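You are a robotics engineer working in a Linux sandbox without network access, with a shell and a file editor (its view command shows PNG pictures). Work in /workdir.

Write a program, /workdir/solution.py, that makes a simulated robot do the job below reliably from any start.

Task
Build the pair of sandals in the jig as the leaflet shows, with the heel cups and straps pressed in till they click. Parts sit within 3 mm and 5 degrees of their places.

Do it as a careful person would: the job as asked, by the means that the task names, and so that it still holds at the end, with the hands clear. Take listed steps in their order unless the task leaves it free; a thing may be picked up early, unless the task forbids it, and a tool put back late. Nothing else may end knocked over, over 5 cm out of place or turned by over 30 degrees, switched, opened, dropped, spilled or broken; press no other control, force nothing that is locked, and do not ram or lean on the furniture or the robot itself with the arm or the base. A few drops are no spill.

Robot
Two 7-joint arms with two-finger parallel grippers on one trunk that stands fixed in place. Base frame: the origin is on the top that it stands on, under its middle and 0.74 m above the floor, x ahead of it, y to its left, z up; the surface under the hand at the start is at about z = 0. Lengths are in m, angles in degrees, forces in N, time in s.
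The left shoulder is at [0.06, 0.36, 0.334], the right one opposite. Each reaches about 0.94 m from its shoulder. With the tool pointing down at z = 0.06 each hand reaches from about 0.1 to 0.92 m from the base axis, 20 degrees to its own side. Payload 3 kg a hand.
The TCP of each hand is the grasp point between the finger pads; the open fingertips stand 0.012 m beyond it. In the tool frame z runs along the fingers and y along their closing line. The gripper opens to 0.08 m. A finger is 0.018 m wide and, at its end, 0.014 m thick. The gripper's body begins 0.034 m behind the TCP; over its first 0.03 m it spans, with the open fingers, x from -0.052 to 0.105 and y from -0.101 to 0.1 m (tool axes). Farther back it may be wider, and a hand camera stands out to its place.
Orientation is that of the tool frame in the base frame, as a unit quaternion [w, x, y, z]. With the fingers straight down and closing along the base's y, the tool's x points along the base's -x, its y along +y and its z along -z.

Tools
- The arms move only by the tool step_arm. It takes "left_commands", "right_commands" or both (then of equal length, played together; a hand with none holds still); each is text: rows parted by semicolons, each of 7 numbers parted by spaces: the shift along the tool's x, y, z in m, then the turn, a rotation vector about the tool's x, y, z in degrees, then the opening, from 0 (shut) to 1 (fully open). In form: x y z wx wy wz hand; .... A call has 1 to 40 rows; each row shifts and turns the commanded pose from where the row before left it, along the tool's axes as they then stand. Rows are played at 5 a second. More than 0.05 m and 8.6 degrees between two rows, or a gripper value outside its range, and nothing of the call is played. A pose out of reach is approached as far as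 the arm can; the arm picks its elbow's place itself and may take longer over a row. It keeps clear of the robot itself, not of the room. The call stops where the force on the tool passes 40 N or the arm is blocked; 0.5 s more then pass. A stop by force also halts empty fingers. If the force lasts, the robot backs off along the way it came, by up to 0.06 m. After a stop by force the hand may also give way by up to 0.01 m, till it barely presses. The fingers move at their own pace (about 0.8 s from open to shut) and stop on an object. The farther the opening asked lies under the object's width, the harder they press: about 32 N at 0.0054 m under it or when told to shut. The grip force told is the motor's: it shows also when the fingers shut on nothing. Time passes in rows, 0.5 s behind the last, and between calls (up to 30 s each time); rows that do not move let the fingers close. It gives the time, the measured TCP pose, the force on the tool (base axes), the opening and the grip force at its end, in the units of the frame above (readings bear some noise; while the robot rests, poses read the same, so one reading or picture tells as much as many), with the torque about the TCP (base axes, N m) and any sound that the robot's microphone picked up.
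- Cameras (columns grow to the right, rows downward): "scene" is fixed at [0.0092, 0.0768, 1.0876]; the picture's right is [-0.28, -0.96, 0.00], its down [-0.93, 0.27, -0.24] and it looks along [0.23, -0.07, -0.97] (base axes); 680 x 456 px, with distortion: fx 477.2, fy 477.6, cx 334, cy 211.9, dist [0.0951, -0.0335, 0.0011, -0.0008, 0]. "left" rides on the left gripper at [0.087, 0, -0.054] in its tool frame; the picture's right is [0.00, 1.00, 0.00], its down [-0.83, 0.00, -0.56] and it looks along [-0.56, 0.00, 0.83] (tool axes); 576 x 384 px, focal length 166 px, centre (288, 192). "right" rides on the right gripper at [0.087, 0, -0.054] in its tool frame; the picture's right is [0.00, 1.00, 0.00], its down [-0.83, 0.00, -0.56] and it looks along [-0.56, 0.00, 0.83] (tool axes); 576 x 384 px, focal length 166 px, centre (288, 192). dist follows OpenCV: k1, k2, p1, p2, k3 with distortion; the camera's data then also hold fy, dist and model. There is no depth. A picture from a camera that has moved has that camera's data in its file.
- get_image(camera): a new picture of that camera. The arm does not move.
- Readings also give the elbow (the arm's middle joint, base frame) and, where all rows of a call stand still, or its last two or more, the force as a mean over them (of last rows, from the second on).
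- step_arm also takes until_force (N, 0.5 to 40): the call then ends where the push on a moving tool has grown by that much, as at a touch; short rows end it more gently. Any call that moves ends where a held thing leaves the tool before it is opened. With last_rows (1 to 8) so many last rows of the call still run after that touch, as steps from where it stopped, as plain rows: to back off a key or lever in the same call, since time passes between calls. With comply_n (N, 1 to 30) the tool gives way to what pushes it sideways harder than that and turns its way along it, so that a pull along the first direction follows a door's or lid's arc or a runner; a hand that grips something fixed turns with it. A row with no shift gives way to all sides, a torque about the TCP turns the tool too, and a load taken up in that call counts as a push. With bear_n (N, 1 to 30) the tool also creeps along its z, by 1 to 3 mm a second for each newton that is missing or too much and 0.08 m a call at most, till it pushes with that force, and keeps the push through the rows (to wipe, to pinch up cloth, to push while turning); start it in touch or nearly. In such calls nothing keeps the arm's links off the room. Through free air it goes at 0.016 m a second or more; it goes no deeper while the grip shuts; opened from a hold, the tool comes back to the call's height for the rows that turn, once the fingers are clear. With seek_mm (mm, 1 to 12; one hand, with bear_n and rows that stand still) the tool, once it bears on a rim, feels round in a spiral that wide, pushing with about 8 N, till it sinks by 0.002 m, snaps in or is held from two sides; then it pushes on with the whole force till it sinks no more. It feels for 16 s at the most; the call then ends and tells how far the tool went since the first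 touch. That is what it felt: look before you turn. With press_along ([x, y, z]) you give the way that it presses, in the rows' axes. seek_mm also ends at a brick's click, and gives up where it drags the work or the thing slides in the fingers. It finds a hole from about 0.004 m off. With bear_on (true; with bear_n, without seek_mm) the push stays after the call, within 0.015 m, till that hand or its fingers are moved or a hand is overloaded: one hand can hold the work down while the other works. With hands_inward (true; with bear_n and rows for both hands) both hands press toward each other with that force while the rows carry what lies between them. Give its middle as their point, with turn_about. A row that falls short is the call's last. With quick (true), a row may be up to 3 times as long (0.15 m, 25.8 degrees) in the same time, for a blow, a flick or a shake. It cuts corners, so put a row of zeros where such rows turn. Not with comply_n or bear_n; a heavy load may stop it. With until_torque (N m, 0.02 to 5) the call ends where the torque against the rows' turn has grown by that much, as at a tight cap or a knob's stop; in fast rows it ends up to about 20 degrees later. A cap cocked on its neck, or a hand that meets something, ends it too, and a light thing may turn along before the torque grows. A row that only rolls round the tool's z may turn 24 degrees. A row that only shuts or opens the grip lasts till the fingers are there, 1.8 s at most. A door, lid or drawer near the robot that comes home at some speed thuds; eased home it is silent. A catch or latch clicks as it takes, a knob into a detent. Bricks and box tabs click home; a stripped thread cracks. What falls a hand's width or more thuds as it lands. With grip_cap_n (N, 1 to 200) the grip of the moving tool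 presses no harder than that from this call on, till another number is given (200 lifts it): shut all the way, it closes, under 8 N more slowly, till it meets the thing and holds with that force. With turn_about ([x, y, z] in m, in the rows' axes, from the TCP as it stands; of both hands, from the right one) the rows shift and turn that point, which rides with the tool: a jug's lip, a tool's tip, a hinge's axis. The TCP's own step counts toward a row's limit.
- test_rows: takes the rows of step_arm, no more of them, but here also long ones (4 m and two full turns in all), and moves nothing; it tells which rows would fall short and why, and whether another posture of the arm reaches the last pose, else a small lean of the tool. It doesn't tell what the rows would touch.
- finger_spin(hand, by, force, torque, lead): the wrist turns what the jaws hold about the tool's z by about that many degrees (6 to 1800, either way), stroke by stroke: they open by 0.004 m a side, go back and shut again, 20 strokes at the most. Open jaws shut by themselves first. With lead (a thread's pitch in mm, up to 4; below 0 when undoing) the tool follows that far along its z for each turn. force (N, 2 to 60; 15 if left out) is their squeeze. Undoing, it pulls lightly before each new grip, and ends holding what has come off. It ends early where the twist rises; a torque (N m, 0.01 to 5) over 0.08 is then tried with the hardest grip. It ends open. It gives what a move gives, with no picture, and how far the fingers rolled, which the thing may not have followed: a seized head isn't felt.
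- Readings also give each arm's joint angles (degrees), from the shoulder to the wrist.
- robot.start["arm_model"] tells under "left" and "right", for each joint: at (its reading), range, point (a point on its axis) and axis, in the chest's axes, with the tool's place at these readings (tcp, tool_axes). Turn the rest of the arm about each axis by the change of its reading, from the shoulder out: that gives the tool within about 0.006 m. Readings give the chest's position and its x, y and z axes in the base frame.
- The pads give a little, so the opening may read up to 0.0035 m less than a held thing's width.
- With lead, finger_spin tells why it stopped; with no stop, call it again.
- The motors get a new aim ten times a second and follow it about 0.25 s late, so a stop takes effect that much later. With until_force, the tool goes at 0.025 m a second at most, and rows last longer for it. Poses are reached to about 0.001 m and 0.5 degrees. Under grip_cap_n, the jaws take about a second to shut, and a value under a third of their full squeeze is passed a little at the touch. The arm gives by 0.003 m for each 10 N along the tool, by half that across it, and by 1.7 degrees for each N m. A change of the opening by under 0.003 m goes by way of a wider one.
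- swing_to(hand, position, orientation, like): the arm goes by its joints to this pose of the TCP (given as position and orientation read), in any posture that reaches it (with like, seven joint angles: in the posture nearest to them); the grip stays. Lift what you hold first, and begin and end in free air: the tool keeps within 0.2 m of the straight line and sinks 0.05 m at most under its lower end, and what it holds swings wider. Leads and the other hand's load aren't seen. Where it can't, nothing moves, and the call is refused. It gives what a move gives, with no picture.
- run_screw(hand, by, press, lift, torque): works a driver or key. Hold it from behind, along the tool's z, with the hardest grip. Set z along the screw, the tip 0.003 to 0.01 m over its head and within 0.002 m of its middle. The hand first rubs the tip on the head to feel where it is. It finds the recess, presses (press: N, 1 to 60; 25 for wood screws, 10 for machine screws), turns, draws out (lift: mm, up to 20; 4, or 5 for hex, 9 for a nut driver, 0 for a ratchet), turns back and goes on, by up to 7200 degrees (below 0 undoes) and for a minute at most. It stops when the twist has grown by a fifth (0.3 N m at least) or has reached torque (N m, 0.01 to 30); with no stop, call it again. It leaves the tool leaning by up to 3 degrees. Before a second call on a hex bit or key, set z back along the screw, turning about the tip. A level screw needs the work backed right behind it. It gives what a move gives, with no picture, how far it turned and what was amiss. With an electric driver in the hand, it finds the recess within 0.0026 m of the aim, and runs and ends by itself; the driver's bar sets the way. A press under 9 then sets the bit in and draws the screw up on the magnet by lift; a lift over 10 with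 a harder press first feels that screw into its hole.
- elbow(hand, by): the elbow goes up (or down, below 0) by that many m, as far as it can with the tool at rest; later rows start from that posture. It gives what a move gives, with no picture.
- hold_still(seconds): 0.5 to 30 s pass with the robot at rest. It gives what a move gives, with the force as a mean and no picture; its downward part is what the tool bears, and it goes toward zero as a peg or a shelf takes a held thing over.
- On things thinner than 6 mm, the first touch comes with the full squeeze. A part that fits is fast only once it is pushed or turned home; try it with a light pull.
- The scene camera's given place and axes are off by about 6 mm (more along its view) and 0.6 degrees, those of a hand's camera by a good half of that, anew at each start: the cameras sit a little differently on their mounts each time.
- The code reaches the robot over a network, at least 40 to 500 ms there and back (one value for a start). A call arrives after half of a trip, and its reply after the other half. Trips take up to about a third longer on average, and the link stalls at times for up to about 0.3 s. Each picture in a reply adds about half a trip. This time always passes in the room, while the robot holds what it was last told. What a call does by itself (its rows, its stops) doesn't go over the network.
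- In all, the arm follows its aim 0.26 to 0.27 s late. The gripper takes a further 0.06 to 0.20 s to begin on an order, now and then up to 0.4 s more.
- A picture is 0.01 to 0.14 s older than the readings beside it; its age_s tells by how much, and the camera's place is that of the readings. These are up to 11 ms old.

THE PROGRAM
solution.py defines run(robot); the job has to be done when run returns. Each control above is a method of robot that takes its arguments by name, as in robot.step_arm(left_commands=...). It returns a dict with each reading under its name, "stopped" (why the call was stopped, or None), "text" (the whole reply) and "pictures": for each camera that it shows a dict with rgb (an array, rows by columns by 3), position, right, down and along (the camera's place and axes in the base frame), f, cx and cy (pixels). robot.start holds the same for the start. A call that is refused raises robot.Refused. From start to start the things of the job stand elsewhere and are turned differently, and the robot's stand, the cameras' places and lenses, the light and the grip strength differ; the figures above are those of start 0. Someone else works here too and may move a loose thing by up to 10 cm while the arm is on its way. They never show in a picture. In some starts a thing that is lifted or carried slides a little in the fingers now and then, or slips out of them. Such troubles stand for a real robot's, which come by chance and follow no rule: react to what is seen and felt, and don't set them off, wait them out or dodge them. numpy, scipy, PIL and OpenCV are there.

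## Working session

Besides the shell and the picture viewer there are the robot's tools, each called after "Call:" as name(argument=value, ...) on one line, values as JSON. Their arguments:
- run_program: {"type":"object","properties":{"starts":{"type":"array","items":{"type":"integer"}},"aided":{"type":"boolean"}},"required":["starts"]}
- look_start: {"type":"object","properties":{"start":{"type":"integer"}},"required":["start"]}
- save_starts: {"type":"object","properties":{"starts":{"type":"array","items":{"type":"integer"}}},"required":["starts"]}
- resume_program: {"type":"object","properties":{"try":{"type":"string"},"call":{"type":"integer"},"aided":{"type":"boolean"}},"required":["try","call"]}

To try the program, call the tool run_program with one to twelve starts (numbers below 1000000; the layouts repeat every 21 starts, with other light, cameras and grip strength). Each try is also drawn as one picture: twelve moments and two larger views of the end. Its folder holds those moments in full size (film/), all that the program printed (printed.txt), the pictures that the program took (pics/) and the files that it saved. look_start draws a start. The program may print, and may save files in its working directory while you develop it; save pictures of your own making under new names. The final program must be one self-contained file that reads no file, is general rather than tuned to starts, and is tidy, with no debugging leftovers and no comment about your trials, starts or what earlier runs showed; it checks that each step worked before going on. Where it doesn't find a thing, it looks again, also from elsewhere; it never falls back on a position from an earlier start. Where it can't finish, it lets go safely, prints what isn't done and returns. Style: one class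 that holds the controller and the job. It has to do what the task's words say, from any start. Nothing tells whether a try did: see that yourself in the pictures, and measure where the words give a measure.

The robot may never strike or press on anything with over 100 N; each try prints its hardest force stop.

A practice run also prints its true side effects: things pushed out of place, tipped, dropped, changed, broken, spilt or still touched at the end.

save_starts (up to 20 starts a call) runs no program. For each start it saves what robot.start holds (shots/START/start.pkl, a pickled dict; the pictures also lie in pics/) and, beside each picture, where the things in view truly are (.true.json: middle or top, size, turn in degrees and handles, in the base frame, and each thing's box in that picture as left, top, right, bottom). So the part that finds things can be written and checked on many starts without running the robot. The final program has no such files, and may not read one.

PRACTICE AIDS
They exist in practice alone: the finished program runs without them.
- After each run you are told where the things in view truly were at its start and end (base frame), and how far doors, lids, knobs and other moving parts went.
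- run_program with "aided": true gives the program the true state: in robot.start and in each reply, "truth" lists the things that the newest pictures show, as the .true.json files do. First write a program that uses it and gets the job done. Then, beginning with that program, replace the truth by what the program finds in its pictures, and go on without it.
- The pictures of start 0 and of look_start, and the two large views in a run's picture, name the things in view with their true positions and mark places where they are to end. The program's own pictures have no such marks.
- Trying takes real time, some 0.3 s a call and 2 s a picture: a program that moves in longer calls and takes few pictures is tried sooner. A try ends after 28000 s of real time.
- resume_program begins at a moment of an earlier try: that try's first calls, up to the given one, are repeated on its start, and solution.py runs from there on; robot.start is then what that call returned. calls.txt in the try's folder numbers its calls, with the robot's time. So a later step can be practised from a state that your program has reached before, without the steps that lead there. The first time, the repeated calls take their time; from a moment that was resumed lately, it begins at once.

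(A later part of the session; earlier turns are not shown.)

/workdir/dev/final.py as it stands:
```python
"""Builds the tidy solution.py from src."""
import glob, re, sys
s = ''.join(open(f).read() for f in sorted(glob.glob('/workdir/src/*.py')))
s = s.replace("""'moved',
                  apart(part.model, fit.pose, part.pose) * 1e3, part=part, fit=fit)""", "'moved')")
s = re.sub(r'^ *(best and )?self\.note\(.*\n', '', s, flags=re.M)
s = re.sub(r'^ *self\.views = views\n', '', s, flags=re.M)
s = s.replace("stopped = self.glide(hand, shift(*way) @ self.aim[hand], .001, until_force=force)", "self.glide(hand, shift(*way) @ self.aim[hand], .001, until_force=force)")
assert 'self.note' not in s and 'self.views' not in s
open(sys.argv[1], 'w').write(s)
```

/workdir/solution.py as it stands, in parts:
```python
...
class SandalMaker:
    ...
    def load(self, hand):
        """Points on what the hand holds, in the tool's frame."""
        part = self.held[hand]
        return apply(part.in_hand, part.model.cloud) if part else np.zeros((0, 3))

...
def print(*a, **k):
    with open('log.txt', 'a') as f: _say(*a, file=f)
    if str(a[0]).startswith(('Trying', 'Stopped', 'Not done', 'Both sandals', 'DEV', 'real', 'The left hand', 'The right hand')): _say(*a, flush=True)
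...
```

```bash
cd /workdir; export OMP_NUM_THREADS=1; python3 - <<'E'
import pickle,glob,numpy as np
np.set_printoptions(precision=2,suppress=True,linewidth=170)
for f in sorted(glob.glob('runs/041_*/cal.pkl')):
    d=pickle.load(open(f,'rb')); print(f[9:18],np.array(d['scores'][:10]),np.round(d['jig'][:3,3]*1e3,1))
E
python3 dev/final.py /workdir/solution.py; python3 dev/unused.py solution.py; awk 'length>120' solution.py; wc solution.py; sed -n 1,495p solution.py
```

```text
start107/ [0.88 0.83 0.8  0.81 0.81 0.93 0.8  0.83 0.83 0.8 ] [366.5 -10.   -1. ]
start109/ [0.88 0.84 0.41 0.9  0.86 0.83 0.85 0.85 0.92 0.79] [366.5  89.9  -1.3]
start111/ [0.9  0.82 0.82 0.87 0.74 0.93 0.81 0.88 0.82 0.93] [367.  -10.4  -0.7]
start117/ [0.81 0.79 0.76 0.8  0.83 0.88 0.79 0.58 0.87 0.81] [367.4  90.2  -0.8]
start121/ [0.88 0.82 0.55 0.89 0.81 0.91 0.84 0.84 0.89 0.89] [366.3  39.8  -1.1]
start130/ [0.9  0.89 0.81 0.84 0.88 0.9  0.85 0.76 0.89 0.75] [366.5  89.8  -1.3]
start132/ [0.7  0.85 0.74 0.82 0.75 0.92 0.77 0.8  0.85 0.83] [367.  -10.4  -0.7]
start139/ [0.91 0.82 0.75 0.92 0.88 0.9  0.86 0.83 0.93 0.83] [366.7  89.9  -0.8]
start143/ [0.93 0.81 0.89 0.87 0.78 0.9  0.92 0.8  0.8  0.93] [ 366.8 -110.2   -1.2]
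start7/ca [0.89 0.8  0.84 0.88 0.77 0.93 0.91 0.89 0.78 0.8 ] [367.1 -59.7  -0.5]
no doc link
no doc project
no doc sample
unused def __init__
no doc __init__
no doc tool
unused arg next_grips self
no doc free
  1965  13034 108193 solution.py
"""Builds the pair of child's sandals in the jig, step by step as the leaflet shows."""
import math
from contextlib import suppress
from types import SimpleNamespace

import cv2
import numpy as np
from scipy import ndimage, signal
from scipy.spatial import cKDTree
from scipy.spatial.transform import Rotation

inv = np.linalg.inv
norm = np.linalg.norm
HANDS = ('left', 'right')
OTHER = {'left': 'right', 'right': 'left'}
SIDE = {'left': 1, 'right': -1}


# ---------------------------------------------------------------- poses (4 x 4 matrices)

def shift(x=0.0, y=0.0, z=0.0):
    pose = np.eye(4)
    pose[:3, 3] = x, y, z
    return pose


def turn(axis, degrees):
    pose = np.eye(4)
    pose[:3, :3] = Rotation.from_euler(axis, degrees, degrees=True).as_matrix()
    return pose


def nudge(vector):
    """The pose of a shift and a rotation vector, or those of many."""
    vector = np.asarray(vector, float)
    pose = np.tile(np.eye(4), vector.shape[:-1] + (1, 1))
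    pose[..., :3, :3], pose[..., :3, 3] = Rotation.from_rotvec(vector[..., 3:6]).as_matrix(), vector[..., :3]
    return pose


def vector_of(pose):
    return np.r_[pose[:3, 3], Rotation.from_matrix(pose[:3, :3]).as_rotvec()]


def frames(origin, y, z):
    """Poses from their origins and their y and z axes."""
    origin, y, z = np.broadcast_arrays(origin, y, z)
    poses = np.zeros(origin.shape[:-1] + (4, 4))
    poses[..., :3, :] = np.stack([np.cross(y, z), y, z, origin], -1)
    poses[..., 3, 3] = 1
    return poses


def unit(vectors):
    return vectors / np.maximum(norm(vectors, axis=-1, keepdims=True), 1e-12)


def gap(a, b):
    """Distance and angle (degrees) between two poses."""
    step = vector_of(inv(a) @ b)
    return norm(step[:3]), math.degrees(norm(step[3:]))


def apply(pose, points):
    return points @ np.swapaxes(pose[..., :3, :3], -1, -2) + pose[..., None, :3, 3]


def box_distance(points, boxes):
    """Signed distance of points from the nearest of some boxes (low corner, high corner)."""
    x, y, z = np.ascontiguousarray(np.moveaxis(points, -1, 0), np.float32)
    nearest = np.full(x.shape, np.inf, np.float32)
    for low, high in np.asarray(boxes, np.float32):
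        dx, dy, dz = (np.maximum(low[i] - v, v - high[i]) for i, v in enumerate((x, y, z)))
        outside = np.sqrt(np.maximum(dx, 0) ** 2 + np.maximum(dy, 0) ** 2 + np.maximum(dz, 0) ** 2)
        nearest = np.minimum(nearest, outside + np.minimum(np.maximum(np.maximum(dx, dy), dz), 0))
    return nearest


def box_edges(low, high, spacing):
    """Points along the twelve edges of a box."""
    axes = [np.linspace(a, b, max(2, round((b - a) / spacing) + 1)) for a, b in zip(low, high)]
    grid = np.stack(np.meshgrid(*axes, indexing='ij'), -1).reshape(-1, 3)
    return grid[(np.isclose(grid, low) | np.isclose(grid, high)).sum(1) >= 2]


# ---------------------------------------------------------------- the arms (the left one mirrors the right)

DOWN = np.diag([-1.0, 1.0, -1.0, 1.0])
MIRROR = np.diag([1.0, -1.0, 1.0, 1.0])
SHOULDER = shift(.06, -.36, .334)
FLANGE = shift(z=.207) @ turn('z', 180)
LINKS = [turn('x', twist) @ shift(a, 0, d) for a, d, twist in
         ((0, 0, 0), (0, 0, -90), (0, .316, 90), (.0825, 0, 90), (-.0825, .384, -90), (0, 0, 90), (.088, 0, 90))]
LIMITS = np.array([[-160, 160], [-96, 96], [-160, 160], [10, 173], [-160, 160], [-20, 175], [-204, 114]], float)
READY = np.array([0, -25, 0, 150, 0, 55, 0], float)
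BALLS = [np.array(balls) for balls in (      # x, y, z, radius of the spheres that fill each link
    [(0, 0, -.17, .059), (0, 0, -.125, .058), (0, -.02, -.07, .058), (0, -.035, 0, .058), (0, -.072, 0, .055)],
    [(0, 0, .035, .058), (0, 0, .072, .055), (0, -.07, .025, .058), (0, -.12, 0, .058), (0, -.165, 0, .057)],
    [(0, 0, -.105, .057), (.01, .005, -.06, .055), (.05, .03, -.025, .054), (.0825, .025, 0, .054),
     (.0825, .06, 0, .052)],
    [(0, 0, .025, .054), (0, 0, .06, .052), (-.04, .03, .03, .054), (-.0825, .06, 0, .055), (-.0825, .1, 0, .056)],
    [(0, 0, -.225, .056), (0, .04, -.18, .046), (0, .075, -.14, .034), (0, .085, -.1, .032), (0, .09, -.055, .036),
     (0, .078, 0, .05), (0, .035, 0, .05)],
    [(0, 0, .005, .049), (.045, 0, .005, .045), (.088, .035, 0, .046), (.088, -.012, 0, .046)],
    [(0, 0, .068, .046), (0, .045, .08, .028), (0, .068, .083, .022)])]
RADII = np.concatenate([balls[:, 3] for balls in BALLS])
LINK_OF = np.concatenate([[i] * len(balls) for i, balls in enumerate(BALLS)])
FEET = np.array([(.06 + x, .36 * side + y, z, r) for side in (1, -1) for x, y, z, r in
                 ((0, 0, .01, .073), (0, 0, .06, .067), (0, 0, .11, .062), (-.01, .06, 0, .035),
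                  (-.01, -.06, 0, .035), (-.07, 0, .04, .085))])
SHY_FEET = np.array([(.06, .36 * side, z, r) for side in (1, -1) for z, r in      # what the robot keeps out of
                     ((0, .11), (.045, .106), (.085, .106), (.121, .106))])
MAST = np.array([(0, 0, z, .03) for z in np.arange(.2, 1.0, .04)] + [(0, 0, 1.0, .12)]
                + [(.005, 0, z, .055) for z in (.01, .05, .09, .13)] + [(.04, 0, .13, .035)])
PALM = [((-.032, -.102, -.105), (.032, .102, -.034)), ((-.052, -.014, -.066), (-.03, .014, -.038)),
        ((.072, -.015, -.078), (.107, .015, -.040)), ((.03, -.006, -.095), (.08, .006, -.06)),
        ((-.012, -.1, -.125), (.012, .1, -.105))]
TIP = .013
FINGER = [((-.009, 0, 0), (.009, .016, TIP)), ((-.0095, 0, -.011), (.0095, .021, 0)),
          ((-.0105, .001, -.036), (.0105, .0265, -.011))]
HAND_BALLS = np.array([(.092, 0, -.069, .018), (-.028, 0, -.052, .027)] + [
    (0, side * y, z, r) for y, z, r in ((.081, -.053, .022), (.043, -.06, .028), (.088, -.1, .014),
                                        (.01, 0, .013), (.013, -.025, .014)) for side in (1, -1)])
WIDEST = .08
LENS = shift(.087, 0, -.054) @ turn('y', -34.25) @ turn('z', 90)


def link(i, angle):
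    pose = np.zeros(np.shape(angle) + (4, 4))
    pose[..., 0, 0] = pose[..., 1, 1] = np.cos(angle)
    pose[..., 1, 0] = np.sin(angle)
    pose[..., 0, 1] = -np.sin(angle)
    pose[..., 2, 2] = pose[..., 3, 3] = 1
    return LINKS[i] @ pose


def forward(hand, joints):
    """The tool's pose and the middles of the links' spheres at these joint readings."""
    angles = np.radians(np.asarray(joints, float) * [1, 1, 1, -1, 1, -1, 1] + [0, 0, 0, 0, 0, 180, 0])
    pose, middles = SHOULDER if hand == 'right' else MIRROR @ SHOULDER, []
    for i, balls in enumerate(BALLS):
        pose = pose @ link(i, angles[..., i])
        middles.append(apply(pose, balls[:, :3]))
    return pose @ (FLANGE if hand == 'right' else FLANGE @ MIRROR), np.concatenate(middles, -2)


def inverse(hand, tools, last=np.arange(-203, 114, 8), spare=0):
    """All postures for some tool poses, for given readings of the last joint: (index of the pose, readings)."""
    tools = np.reshape(tools, (-1, 4, 4))
    if hand == 'left':
        tools = MIRROR @ tools @ MIRROR
    q7 = np.radians(last)
    wrist = ((inv(SHOULDER) @ tools @ inv(FLANGE))[:, None] @ inv(link(6, q7))).reshape(-1, 4, 4)
    index, q7 = np.repeat(np.arange(len(tools)), len(q7)), np.tile(q7, len(tools))
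    back = -np.einsum('nji,nj->ni', wrist[:, :3, :3], wrist[:, :3, 3])
    upper, lower = math.hypot(.0825, .316), math.hypot(.0825, .384)
    upper_at, lower_at = math.atan2(-.316, -.0825), math.atan2(.384, -.0825)
    bend = (upper ** 2 + lower ** 2 - (back ** 2).sum(1)) / (2 * upper * lower)
    q4 = (upper_at - lower_at + np.arccos(np.clip(bend, -1, 1)) + np.pi) % (2 * np.pi) - np.pi
    across, along = upper * np.cos(upper_at - q4) + .0825, upper * np.sin(upper_at - q4) - .384
    lean = along / np.maximum(np.hypot(back[:, 0], back[:, 1]), 1e-9)
    k = np.flatnonzero((np.abs(bend) < 1) & (np.abs(lean) < 1))
    branch, k = np.repeat([1, -1], len(k)), np.tile(k, 2)
    q6 = (np.arctan2(back[k, 0], back[k, 1]) + branch * np.arccos(lean[k]) + 1) % (2 * np.pi) - 1
    sixth = link(5, q6)[:, :3, :3]
    seen = np.einsum('nij,nj->ni', sixth, back[k])
    q5 = (np.arctan2(0, across[k]) - np.arctan2(seen[:, 1], seen[:, 0]) + np.pi) % (2 * np.pi) - np.pi
    third = wrist[k, :3, :3] @ np.swapaxes(link(3, q4[k])[:, :3, :3] @ link(4, q5)[:, :3, :3] @ sixth, 1, 2)
    joints = np.degrees(np.vstack([np.stack([
        np.arctan2(sign * third[:, 1, 2], sign * third[:, 0, 2]), sign * np.arccos(np.clip(third[:, 2, 2], -1, 1)),
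        np.arctan2(sign * third[:, 2, 1], -sign * third[:, 2, 0]), -q4[k], q5, np.pi - q6, q7[k]], 1)
        for sign in (1, -1)]))
    allowed = ((joints > LIMITS[:, 0] + spare) & (joints < LIMITS[:, 1] - spare)).all(1)
    return np.tile(index[k], 2)[allowed], joints[allowed]


def hand_boxes(opening):
    finger = np.array(FINGER) + [0, opening / 2, 0]
    return np.concatenate([PALM, finger, np.sort(finger * [1, -1, 1], 1)])


def hand_distance(points, opening):
    """How far points (tool frame; one set for each opening) are from the hand."""
    folded = np.array(points, np.float32)
    folded[..., 1] = np.abs(folded[..., 1]) - np.asarray(opening)[..., None] / 2
    return np.minimum(box_distance(points, PALM), box_distance(folded, FINGER))


PALM_POINTS = np.vstack([box_edges(*box, .026) for box in PALM[:3]])
FINGER_POINTS = np.vstack([box_edges(*box, .007 + .003 * i) for i, box in enumerate(FINGER)])
HAND_POINTS = np.vstack([PALM_POINTS, FINGER_POINTS, FINGER_POINTS * [1, -1, 1]])
HAND_SPREAD = np.repeat([(0, 0, 0), (0, .5, 0), (0, -.5, 0)], [len(PALM_POINTS)] + 2 * [len(FINGER_POINTS)], 0)


def hand_points(opening):
    return HAND_POINTS + HAND_SPREAD * np.asarray(opening)[..., None, None]


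def hand_balls(opening):
    """The middles of the spheres that fill the hand; the last four ride on the fingers."""
    spread = np.zeros((len(HAND_BALLS), 3))
    spread[-4:, 1] = .5, -.5, .5, -.5
    return HAND_BALLS[:, :3] + spread * np.asarray(opening)[..., None, None]


def ball_gaps(middles, radii, others, other_radii):
    """The least distance between two sets of spheres, for many postures."""
    square = ((middles ** 2).sum(-1)[..., :, None] + (others ** 2).sum(-1)[..., None, :]
              - 2 * middles @ np.swapaxes(others, -1, -2))
    return (np.sqrt(np.maximum(square, 0)) - radii[:, None] - other_radii).min((-1, -2))


# ---------------------------------------------------------------- the kit (x to the toes, z up; left sandal)

MM = .001
OUTLINE = MM * np.array([
    (-92.8, -4.8), (-92, -8.5), (-90.5, -13.5), (-87.9, -19.2), (-85.6, -22), (-79.7, -25.9), (-74.7, -27.6),
    (-65.8, -28.1), (-51.8, -27.7), (-44.8, -26.3), (-36.8, -24.1), (-29.8, -22.8), (-15.8, -21), (-8.7, -20.8),
    (-2.6, -22.1), (4.4, -25), (13.4, -29.3), (25.3, -36.4), (29.2, -38.1), (35.1, -39.2), (48.2, -39.7),
    (56.2, -39), (61.2, -37.4), (71.1, -33.1), (77, -29.7), (83.2, -25.7), (88.2, -20.8), (90.3, -17.9),
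    (92.5, -13), (92.6, 6), (92.1, 8), (89.7, 12.1), (83.3, 18.5), (75.3, 24.2), (64.4, 30.9), (56.3, 34.9),
    (50.3, 36.7), (42.3, 38.4), (31.3, 39.3), (24.2, 38.4), (14.2, 36.2), (5.2, 33.6), (-1.8, 31), (-10.8, 28.8),
    (-21.8, 27.7), (-30.8, 27.1), (-52.7, 28), (-66.8, 27.6), (-73.8, 26.7), (-79.8, 24.4), (-85.5, 20.8),
    (-88.2, 17.1), (-90.6, 12), (-92.5, 5)])
PEG_HOLES = MM * np.array([(-84.1, -.7, 3.05), (-53.6, -21.2, 3.05), (-53.6, 19.8, 3.05), (11, 29.2, 3.25),
                           (11, -21.8, 3.25), (51.7, 29.4, 3.25), (51.7, -32.7, 3.25)])
CUSHION_HOLE = MM * np.array([-63, -.7, 14])
PEG = .0183
SOLES = {'outsole': .006, 'midsole': .009, 'footbed': .005}
PEGGED = ('heel cup', 'instep strap', 'toe strap')
STEPS = (*SOLES, 'cushion', *PEGGED)
SEATS = {'outsole': (0, .0527, .021), 'midsole': (0, .0527, .027), 'footbed': (0, .0527, .036),     # in the jig
         'cushion': (-.063, -.0007, 0), 'heel cup': (-.06605, -.0007, .005),                          # on the footbed
         'instep strap': (.011, .0037, .005), 'toe strap': (.0517, -.00165, .005)}
ENTRY = {'outsole': .029, 'midsole': .023, 'footbed': .014, 'cushion': .005} | dict.fromkeys(PEGGED, PEG)
SYMMETRY = {'cushion': 20, 'instep strap': 180, 'toe strap': 180}
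TINTS = {'jig': (.4, .4, .4), 'outsole': (-.4, -.4, -.4), 'midsole': (0, .3, .8), 'footbed': (1, .2, -.8),
         'cushion': (.5, .5, -1), 'heel cup': (.75, -2.4, 1.05), 'instep strap': (1, -.8, -.2),
         'toe strap': (-1, .2, .8)}    # the colour weights that fall across each thing's outline
PRINT_COLOUR = np.array([113, 120, 114])      # of the jig's footprints, in white light


def both_sides(boxes):
    boxes = np.array(boxes, float)
    return np.concatenate([boxes, np.sort(boxes * [1, -1, 1], 1)])


# The bench, from the table under the jig's middle: the table, the board, the jig's plate, then on both
# sides a rack, the soles' two rails and a cushion's stand. Beyond it lies what the arms keep out of.
BENCH = np.concatenate([
    [((-2, -2, -1), (2, 2, 0)), ((-.155, -.43, -.01), (.155, .43, .009)), ((-.12, -.105, 0), (.12, .105, .021))],
    both_sides([((-.151, .19, 0), (-.074, .42, .029)), ((-.018, .148, 0), (-.01, .408, .017)),
                ((.09, .148, 0), (.098, .408, .017)), ((-.123, .147, 0), (-.107, .163, .017))])])
BEYOND = [((.36, -2, -1), (2, 2, 2)), ((-2, -2, -1), (2, -.63, 2)), ((-2, .585, -1), (2, 2, .05)),
          ((-2, .76, -1), (2, 2, .3))]
PINS = both_sides([((x - .003, .0497 + y, .02), (x + .003, .0557 + y, .05)) for x, y in MM * np.array(
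    [(85.3, -27.8), (85.3, 21.7), (30.5, -41.6), (30.5, 42.9), (-89, -23.1), (-89, 22.4)])])
JIG_BALLS = np.array([(*pin.mean(0)[:2], z, .003) for pin in PINS for z in (.03, .039, .047)]
                     + [(*p, 0) for p in box_edges(*BENCH[2], .03) if p[2] > .02])
RACK_POINTS = np.array([p for box in BENCH[3:] for p in box_edges(*box, .03) if p[2] > .02])


def room_distance(points):
    """How far points (bench frame) are from the bench, the leaning leaflet and the room around them."""
    x, y, z = np.moveaxis(points, -1, 0)
    leaflet = np.maximum(np.maximum(.94 * (.168 + .36 * z - x), z - .27), np.abs(y) - .38)
    nearest = np.minimum(box_distance(points, BEYOND), np.minimum(leaflet, z - .029))
    low = z < .07
    nearest[low] = np.minimum(box_distance(points[low], np.concatenate([BENCH, BEYOND])), leaflet[low])
    return nearest


def ring(x, y, radius, z, corners=12):
    angles = np.linspace(0, 2 * np.pi, corners, endpoint=False)
    return np.c_[x + radius * np.cos(angles), y + radius * np.sin(angles), np.full(corners, z)]


def solid_edges(sections):
    """The edges of a solid swept through cross-sections, as rows of start, end and the two faces' normals."""
    after = np.roll(sections, -1, 1)
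    sides = unit(np.cross(after[:-1] + after[1:] - sections[:-1] - sections[1:],
                          sections[1:] + after[1:] - sections[:-1] - after[:-1]))
    sides *= np.sign(((sections[:-1] - sections[:-1].mean(1, keepdims=True)) * sides).sum((1, 2)))[:, None, None]
    caps = [np.broadcast_to(unit((sections[i] - sections[j]).mean(0)), (1,) + sections.shape[1:])
            for i, j in ((0, 1), (-1, -2))]
    faces = np.concatenate([caps[0], sides, caps[1]])
    return np.concatenate([np.stack([sections[:-1], sections[1:], sides, np.roll(sides, 1, 1)], 2),
                           np.stack([sections, after, faces[:-1], faces[1:]], 2)]).reshape(-1, 4, 3)


def line_edges(loop, hollow=False):
    """The edges of a loop on a top face; they show from every side above it."""
    after = np.roll(loop, -1, 0)
    outward = unit(np.cross(after - loop, (0, 0, 1)))
    outward *= np.sign(((loop - loop.mean(0)) * outward).sum()) * (-1 if hollow else 1)
    return np.stack([loop, after, outward * .01 + (0, 0, 1), outward * .01 - (0, 0, 1)], 1)


def along(edges, spacing):
    """Evenly spaced points on edges, and the edge that each lies on."""
    counts = np.maximum(1, np.round(norm(edges[:, 1] - edges[:, 0], axis=1) / spacing)).astype(int)
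    index = np.repeat(np.arange(len(edges)), counts)
    share = np.concatenate([(np.arange(count) + .5) / count for count in counts])[:, None]
    return edges[index, 0] * (1 - share) + edges[index, 1] * share, index


def thinned(points, spacing):
    """The points that are left where none may be nearer to another than this."""
    tree, keep = cKDTree(points), np.ones(len(points), bool)
    for i, point in enumerate(points):
        if keep[i]:
            keep[tree.query_ball_point(point, spacing)] = False
            keep[i] = True
    return points[keep]


def make_model(kind, edges, skin=(), solids=(), pegs=(), spacing=.0015):
    """A thing's shape: sampled edges to fit to pictures, and points on its skin to keep the hands off."""
    posts = [np.array([ring(x, y, .0023, 0), ring(x, y, .0023, .003 - PEG), ring(x, y, .001, -PEG)]) for x, y in pegs]
    every = np.concatenate([edges] + [solid_edges(post) for post in posts])
    points, index = along(every, spacing)
    body = np.vstack([points[index < len(edges)], np.reshape(skin, (-1, 3))])
    tips = np.reshape([(x, y, -PEG) for x, y in pegs], (-1, 3))
    fine = np.vstack([tips, body, points[index >= len(edges)]])
    return SimpleNamespace(
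        kind=kind, points=points, tangents=unit(every[index, 1] - every[index, 0]), faces=every[index, 2:],
        solids=list(solids), posts=posts, tips=tips, spacing=spacing,
        tints=np.where(index[:, None] < len(edges), TINTS[kind], TINTS['outsole']),
        body=thinned(body, .006), cloud=thinned(fine, .005 if pegs or kind == 'footbed' else .009),
        fine=thinned(fine, .0015), middle=(body.min(0) + body.max(0)) / 2)


def swept_model(kind, solids, pegs):
    skin = [along(np.stack([solid, np.roll(solid, -1, 1)], 2).reshape(-1, 2, 3), .002)[0] for solid in solids]
    return make_model(kind, np.concatenate([solid_edges(solid) for solid in solids]), np.vstack(skin), solids, pegs)


def grasps_round(model, middle, closing, depths, cost, reach=.04):
    """Grasps that close along an axis on a point, coming from all round that axis."""
    first = unit(np.cross(closing, (1, 0, 0) if abs(closing[0]) < .9 else (0, 1, 0)))
    angles = np.radians(np.arange(0, 360, 15))[:, None]
    ways = first * np.cos(angles) + np.cross(closing, first) * np.sin(angles)
    for depth in depths:
        for tool in frames(middle - ways * (.002 + depth), closing, ways):
            yield from grasps_at(model, tool, cost + 1500 * depth, reach)


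def grasps_at(model, tool, cost, reach=.04, spare=.014):
    """The grasp at a tool pose, centred on what lies between the pads, with the camera to either side."""
    local = apply(inv(tool), model.fine)
    held = local[(np.abs(local - (0, 0, .002)) < (.009, reach, .01)).all(1), 1]
    if len(held) < 6 or np.ptp(held) > max(.0085, 4 * reach - .04):
        return
    width, centre = np.ptp(held), (held.max() + held.min()) / 2
    opening, local = min(width + spare, WIDEST - .001), local - (0, centre, 0)
    passing = np.concatenate([local[::2] + (0, 0, back) for back in (0, .012, .03)])
    if hand_distance(local, width).min() > -.0008 and hand_distance(passing, opening).min() > .0025:
        for flip in (0, 180):
            yield tool @ shift(y=centre) @ turn('z', flip), width, opening, cost + 4000 * width * (width < .01)


def by_the_pegs(model):
    """Grasps on each peg, closing on it from four sides."""
    for tip in model.tips:
        for closing in ring(0, 0, 1, 0, 8)[:4]:
            yield from grasps_round(model, tip + (0, 0, .007), closing, (.003,), 50, .009)


def with_grasps(model, *sets):
    tools, widths, openings, costs = map(np.array, zip(*(grasp for grasps in sets for grasp in grasps)))
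    model.grasps = SimpleNamespace(tools=tools, widths=widths, openings=openings, costs=costs)
    return model


def joined(sets):
    """One set of arrays from several."""
    return SimpleNamespace(**{name: np.concatenate([vars(one)[name] for one in sets]) for name in vars(sets[0])})


def chosen(arrays, index):
    return SimpleNamespace(**{name: values[index] for name, values in vars(arrays).items()})


def varied(model, index, strays):
    """Grasps that stray a little from regular ones, and how safe each is: its bite, and its room round the part."""
    regular = chosen(model.grasps, index)
    tools = regular.tools @ nudge(strays)
    local = np.float32(apply(inv(tools), model.fine[::2]))
    x, y, z = np.moveaxis(local, -1, 0)
    bite = np.minimum(.009 - np.abs(x), .011 - np.abs(z - .001)) * (np.abs(y) < regular.widths[:, None] / 2 + .008)
    low, high = np.where(bite > 0, y, .04).min(1, keepdims=True), np.where(bite > 0, y, -.04).max(1, keepdims=True)
    widths, centres = np.abs(high - low)[:, 0], (high + low) / 2 * (0, 1, 0, 0, 0, 0)
    openings = np.minimum(widths + .009, WIDEST - .001)
    centred = local[:, ::2] - centres[:, None, :3]
    safety = np.min([(bite * (np.abs(y - side) < .002)).max(1) - .002 for side in (low, high)]
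                    + [hand_distance(centred + (0, 0, back), openings).min(1) for back in (0, .01, .025)], 0)
    costs = regular.costs + 60 + 250 * norm(strays[:, [3, 5]], axis=1)
    return (SimpleNamespace(tools=tools @ nudge(centres), widths=widths, openings=openings, costs=costs),
            np.where(np.abs(widths - regular.widths) < .004, safety, -1))


def strap_model(kind, span, height):
    """An arched band on two flanged feet, each with a peg."""
    angles = np.linspace(0, np.pi, 400)
    arch = np.c_[0 * angles, span * np.sign(np.cos(angles)) * np.abs(np.cos(angles)) ** .77,
                 .0023 + (height - .0023) * np.abs(np.sin(angles)) ** .77]
    length = np.r_[0, np.cumsum(norm(np.diff(arch, axis=0), axis=1))]
    arch = np.stack([np.interp(np.linspace(0, length[-1], 25), length, axis) for axis in arch.T], 1)
    outward = unit(np.cross(np.gradient(arch, axis=0), (1, 0, 0)))
    corners = ((1, 1), (-1, 1), (-1, -1), (1, -1))
    band = np.stack([arch + (.01 * a, 0, 0) + outward * .0015 * b for a, b in corners], 1)
    feet = [np.array([[(.0097 * a, y + .004 * b, z) for a, b in corners] for z in (0, .0023)]) for y in (span, -span)]
    model = swept_model(kind, [band] + feet, [(0, span), (0, -span)])
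    model.top = arch[12] + (0, 0, .0015)
    across = [grasps_round(model, arch[i], np.array([1.0, 0, 0]), (0, .004), 2.5 * abs(i - 12))
              for i in range(3, 22, 3)]
    pinches = [grasps_round(model, arch[i], outward[i], (.003, .006), 0, .009)
               for i in (3, 4, 6, 10, 12, 14, 18, 20, 21)]
    by_the_feet = grasps_round(model, np.array([0, 0, .001]), np.array([0, 1.0, 0]), (.003, .008), 30)
    return with_grasps(model, *across, *pinches, by_the_feet, by_the_pegs(model),
                       grasps_at(model, shift(z=TIP + .0045) @ DOWN, 25))


def cup_model():
    """A wall bent to a U, highest at the back, on three pegs."""
    angles = np.radians(np.arange(0, 91, 15))
    half = np.r_[np.c_[2 - 20.15 * np.cos(angles), 20.45 * np.sin(angles), 0 * angles],
                 [(x, 20.5, 0) for x in (5.5, 9, 12.4, 15.9, 19.3)]]
    line = MM * np.r_[half[:0:-1] * (1, -1, 1), half]
    heights = MM * np.array([32.1, 31.4, 30.5, 29.7, 28.9, 26.4, 23.9, 22.6, 21.6, 19.1, 15.5, 11.9])
    rise = np.r_[heights[:0:-1], heights][:, None] * (0, 0, 1)
    outward = unit(np.cross((0, 0, 1), np.gradient(line, axis=0)))
    wall = np.stack([line + outward * .00215 * a + rise * b for a, b in ((1, 0), (1, 1), (-1, 1), (-1, 0))], 1)
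    model = swept_model('heel cup', [wall], [(-.018, 0), (.0124, .0205), (.0124, -.0205)])
    model.top = np.array([-.013, 0, .0321])
    across = [grasps_round(model, MM * np.array(point), np.array([0, 1.0, 0]), (0, .004), 0)
              for point in ((4, 0, 14), (7, 0, 10))]
    pinches = [grasps_round(model, line[i] + rise[i] - (0, 0, .009), outward[i], (0, .003), 10, .009)
               for i in (4, 7, 9, 11, 13, 15, 18)]
    edgeways = [grasps_round(model, line[i] + rise[i] / 2, np.array([0, 0, 1.0]), (0,), 60) for i in (6, 8, 14, 16)]
    return with_grasps(model, *across, *pinches, *edgeways, by_the_pegs(model))


def sole_model(kind, side):
    """A flat sole with its holes, gripped across the waist."""
    mirror, thickness = (1, SIDE[side], 1), SOLES[kind]
    bottom = np.c_[OUTLINE, np.zeros(len(OUTLINE))] * mirror
    top = bottom + (0, 0, thickness)
    holes = {'outsole': [], 'midsole': PEG_HOLES, 'footbed': [*PEG_HOLES, CUSHION_HOLE]}[kind]
    rim = solid_edges(np.array([bottom, top]))[len(top):] if kind == 'outsole' else line_edges(top)
    edges = np.concatenate([rim] + [line_edges(ring(*hole * mirror, thickness, 14 if hole[2] < .01 else 36), True)
                                    for hole in holes])
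    skin = [bottom] + [along(line_edges(top * (1, share, 1)), .003)[0] for share in (.07, .2, .33, .47, .6, .73, .87)]
    model = make_model(kind, edges, np.vstack(skin), spacing=.002)
    model.outline, model.inside = top, top * (.45, .5, 1)
    model.boxes = np.array([((a, -half, 0), (b, half, thickness - .0015))
                            for a, b, half in ((-.094, 0, .029), (0, .07, .04), (.07, .094, .031))])
    return with_grasps(model, *(
        grasps_at(model, shift(x, 0, TIP + tips) @ turn('z', yaw * SIDE[side]) @ DOWN, cost + 12000 * (tips + .0015),
                  spare=.011)
        for x, yaw, cost in ((-.018, 3.7, 0), (-.01, 4, 25), (-.03, 5, 20), (-.042, 5.4, 45), (-.058, 0, 60))
        for tips in (-.0015, .0015)))


def cushion_model():
    """A disc with a chamfer below and a low dome."""
    disc = np.array([ring(0, 0, radius, z, 36) for radius, z in MM * np.array(
        [(11.5, 0), (12.8, 1.5), (12.8, 6.8), (6, 7.8)])])
    model = make_model('cushion', solid_edges(disc), (), [disc])
    model.top = np.array([0, 0, .0083])
    return with_grasps(model, *(grasps_at(model, shift(z=TIP + tips) @ turn('z', yaw) @ DOWN, cost)
                                for yaw in range(0, 180, 20) for tips, cost in ((.004, 0), (.0055, 60))))


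def jig_model():
    """The jig's dark plate with its two light footprints."""
    prints = [np.c_[(OUTLINE + (0, .0527)) * (1, side), np.full(len(OUTLINE), .021)] for side in (1, -1)]
    plate = np.array([(.1192 * a, .1042 * b, .021) for a, b in ((1, 1), (-1, 1), (-1, -1), (1, -1))])
    rim = solid_edges(np.array([plate * (1, 1, 0), plate]))[8:]
    model = make_model('jig', np.concatenate([line_edges(loop) for loop in prints] + [rim]), spacing=.003)
    model.tints[(np.abs(model.points[:, :2]) > plate[0, :2] - .001).any(1)] = -1, 0, .3
    model.outline = plate
    model.inside = np.vstack([(loop + loop.mean(0)) / 2 for loop in prints])
    return model


def make_models():
    """The model of each thing, under its kind and the sandal's side."""
    shared = [cushion_model(), cup_model(), strap_model('instep strap', .0255, .0397),
              strap_model('toe strap', .0311, .0266)]
    models = {(model.kind, side): model for model in shared for side in HANDS}
    return models | {(kind, side): sole_model(kind, side) for kind in SOLES for side in HANDS}


# ---------------------------------------------------------------- pictures
```

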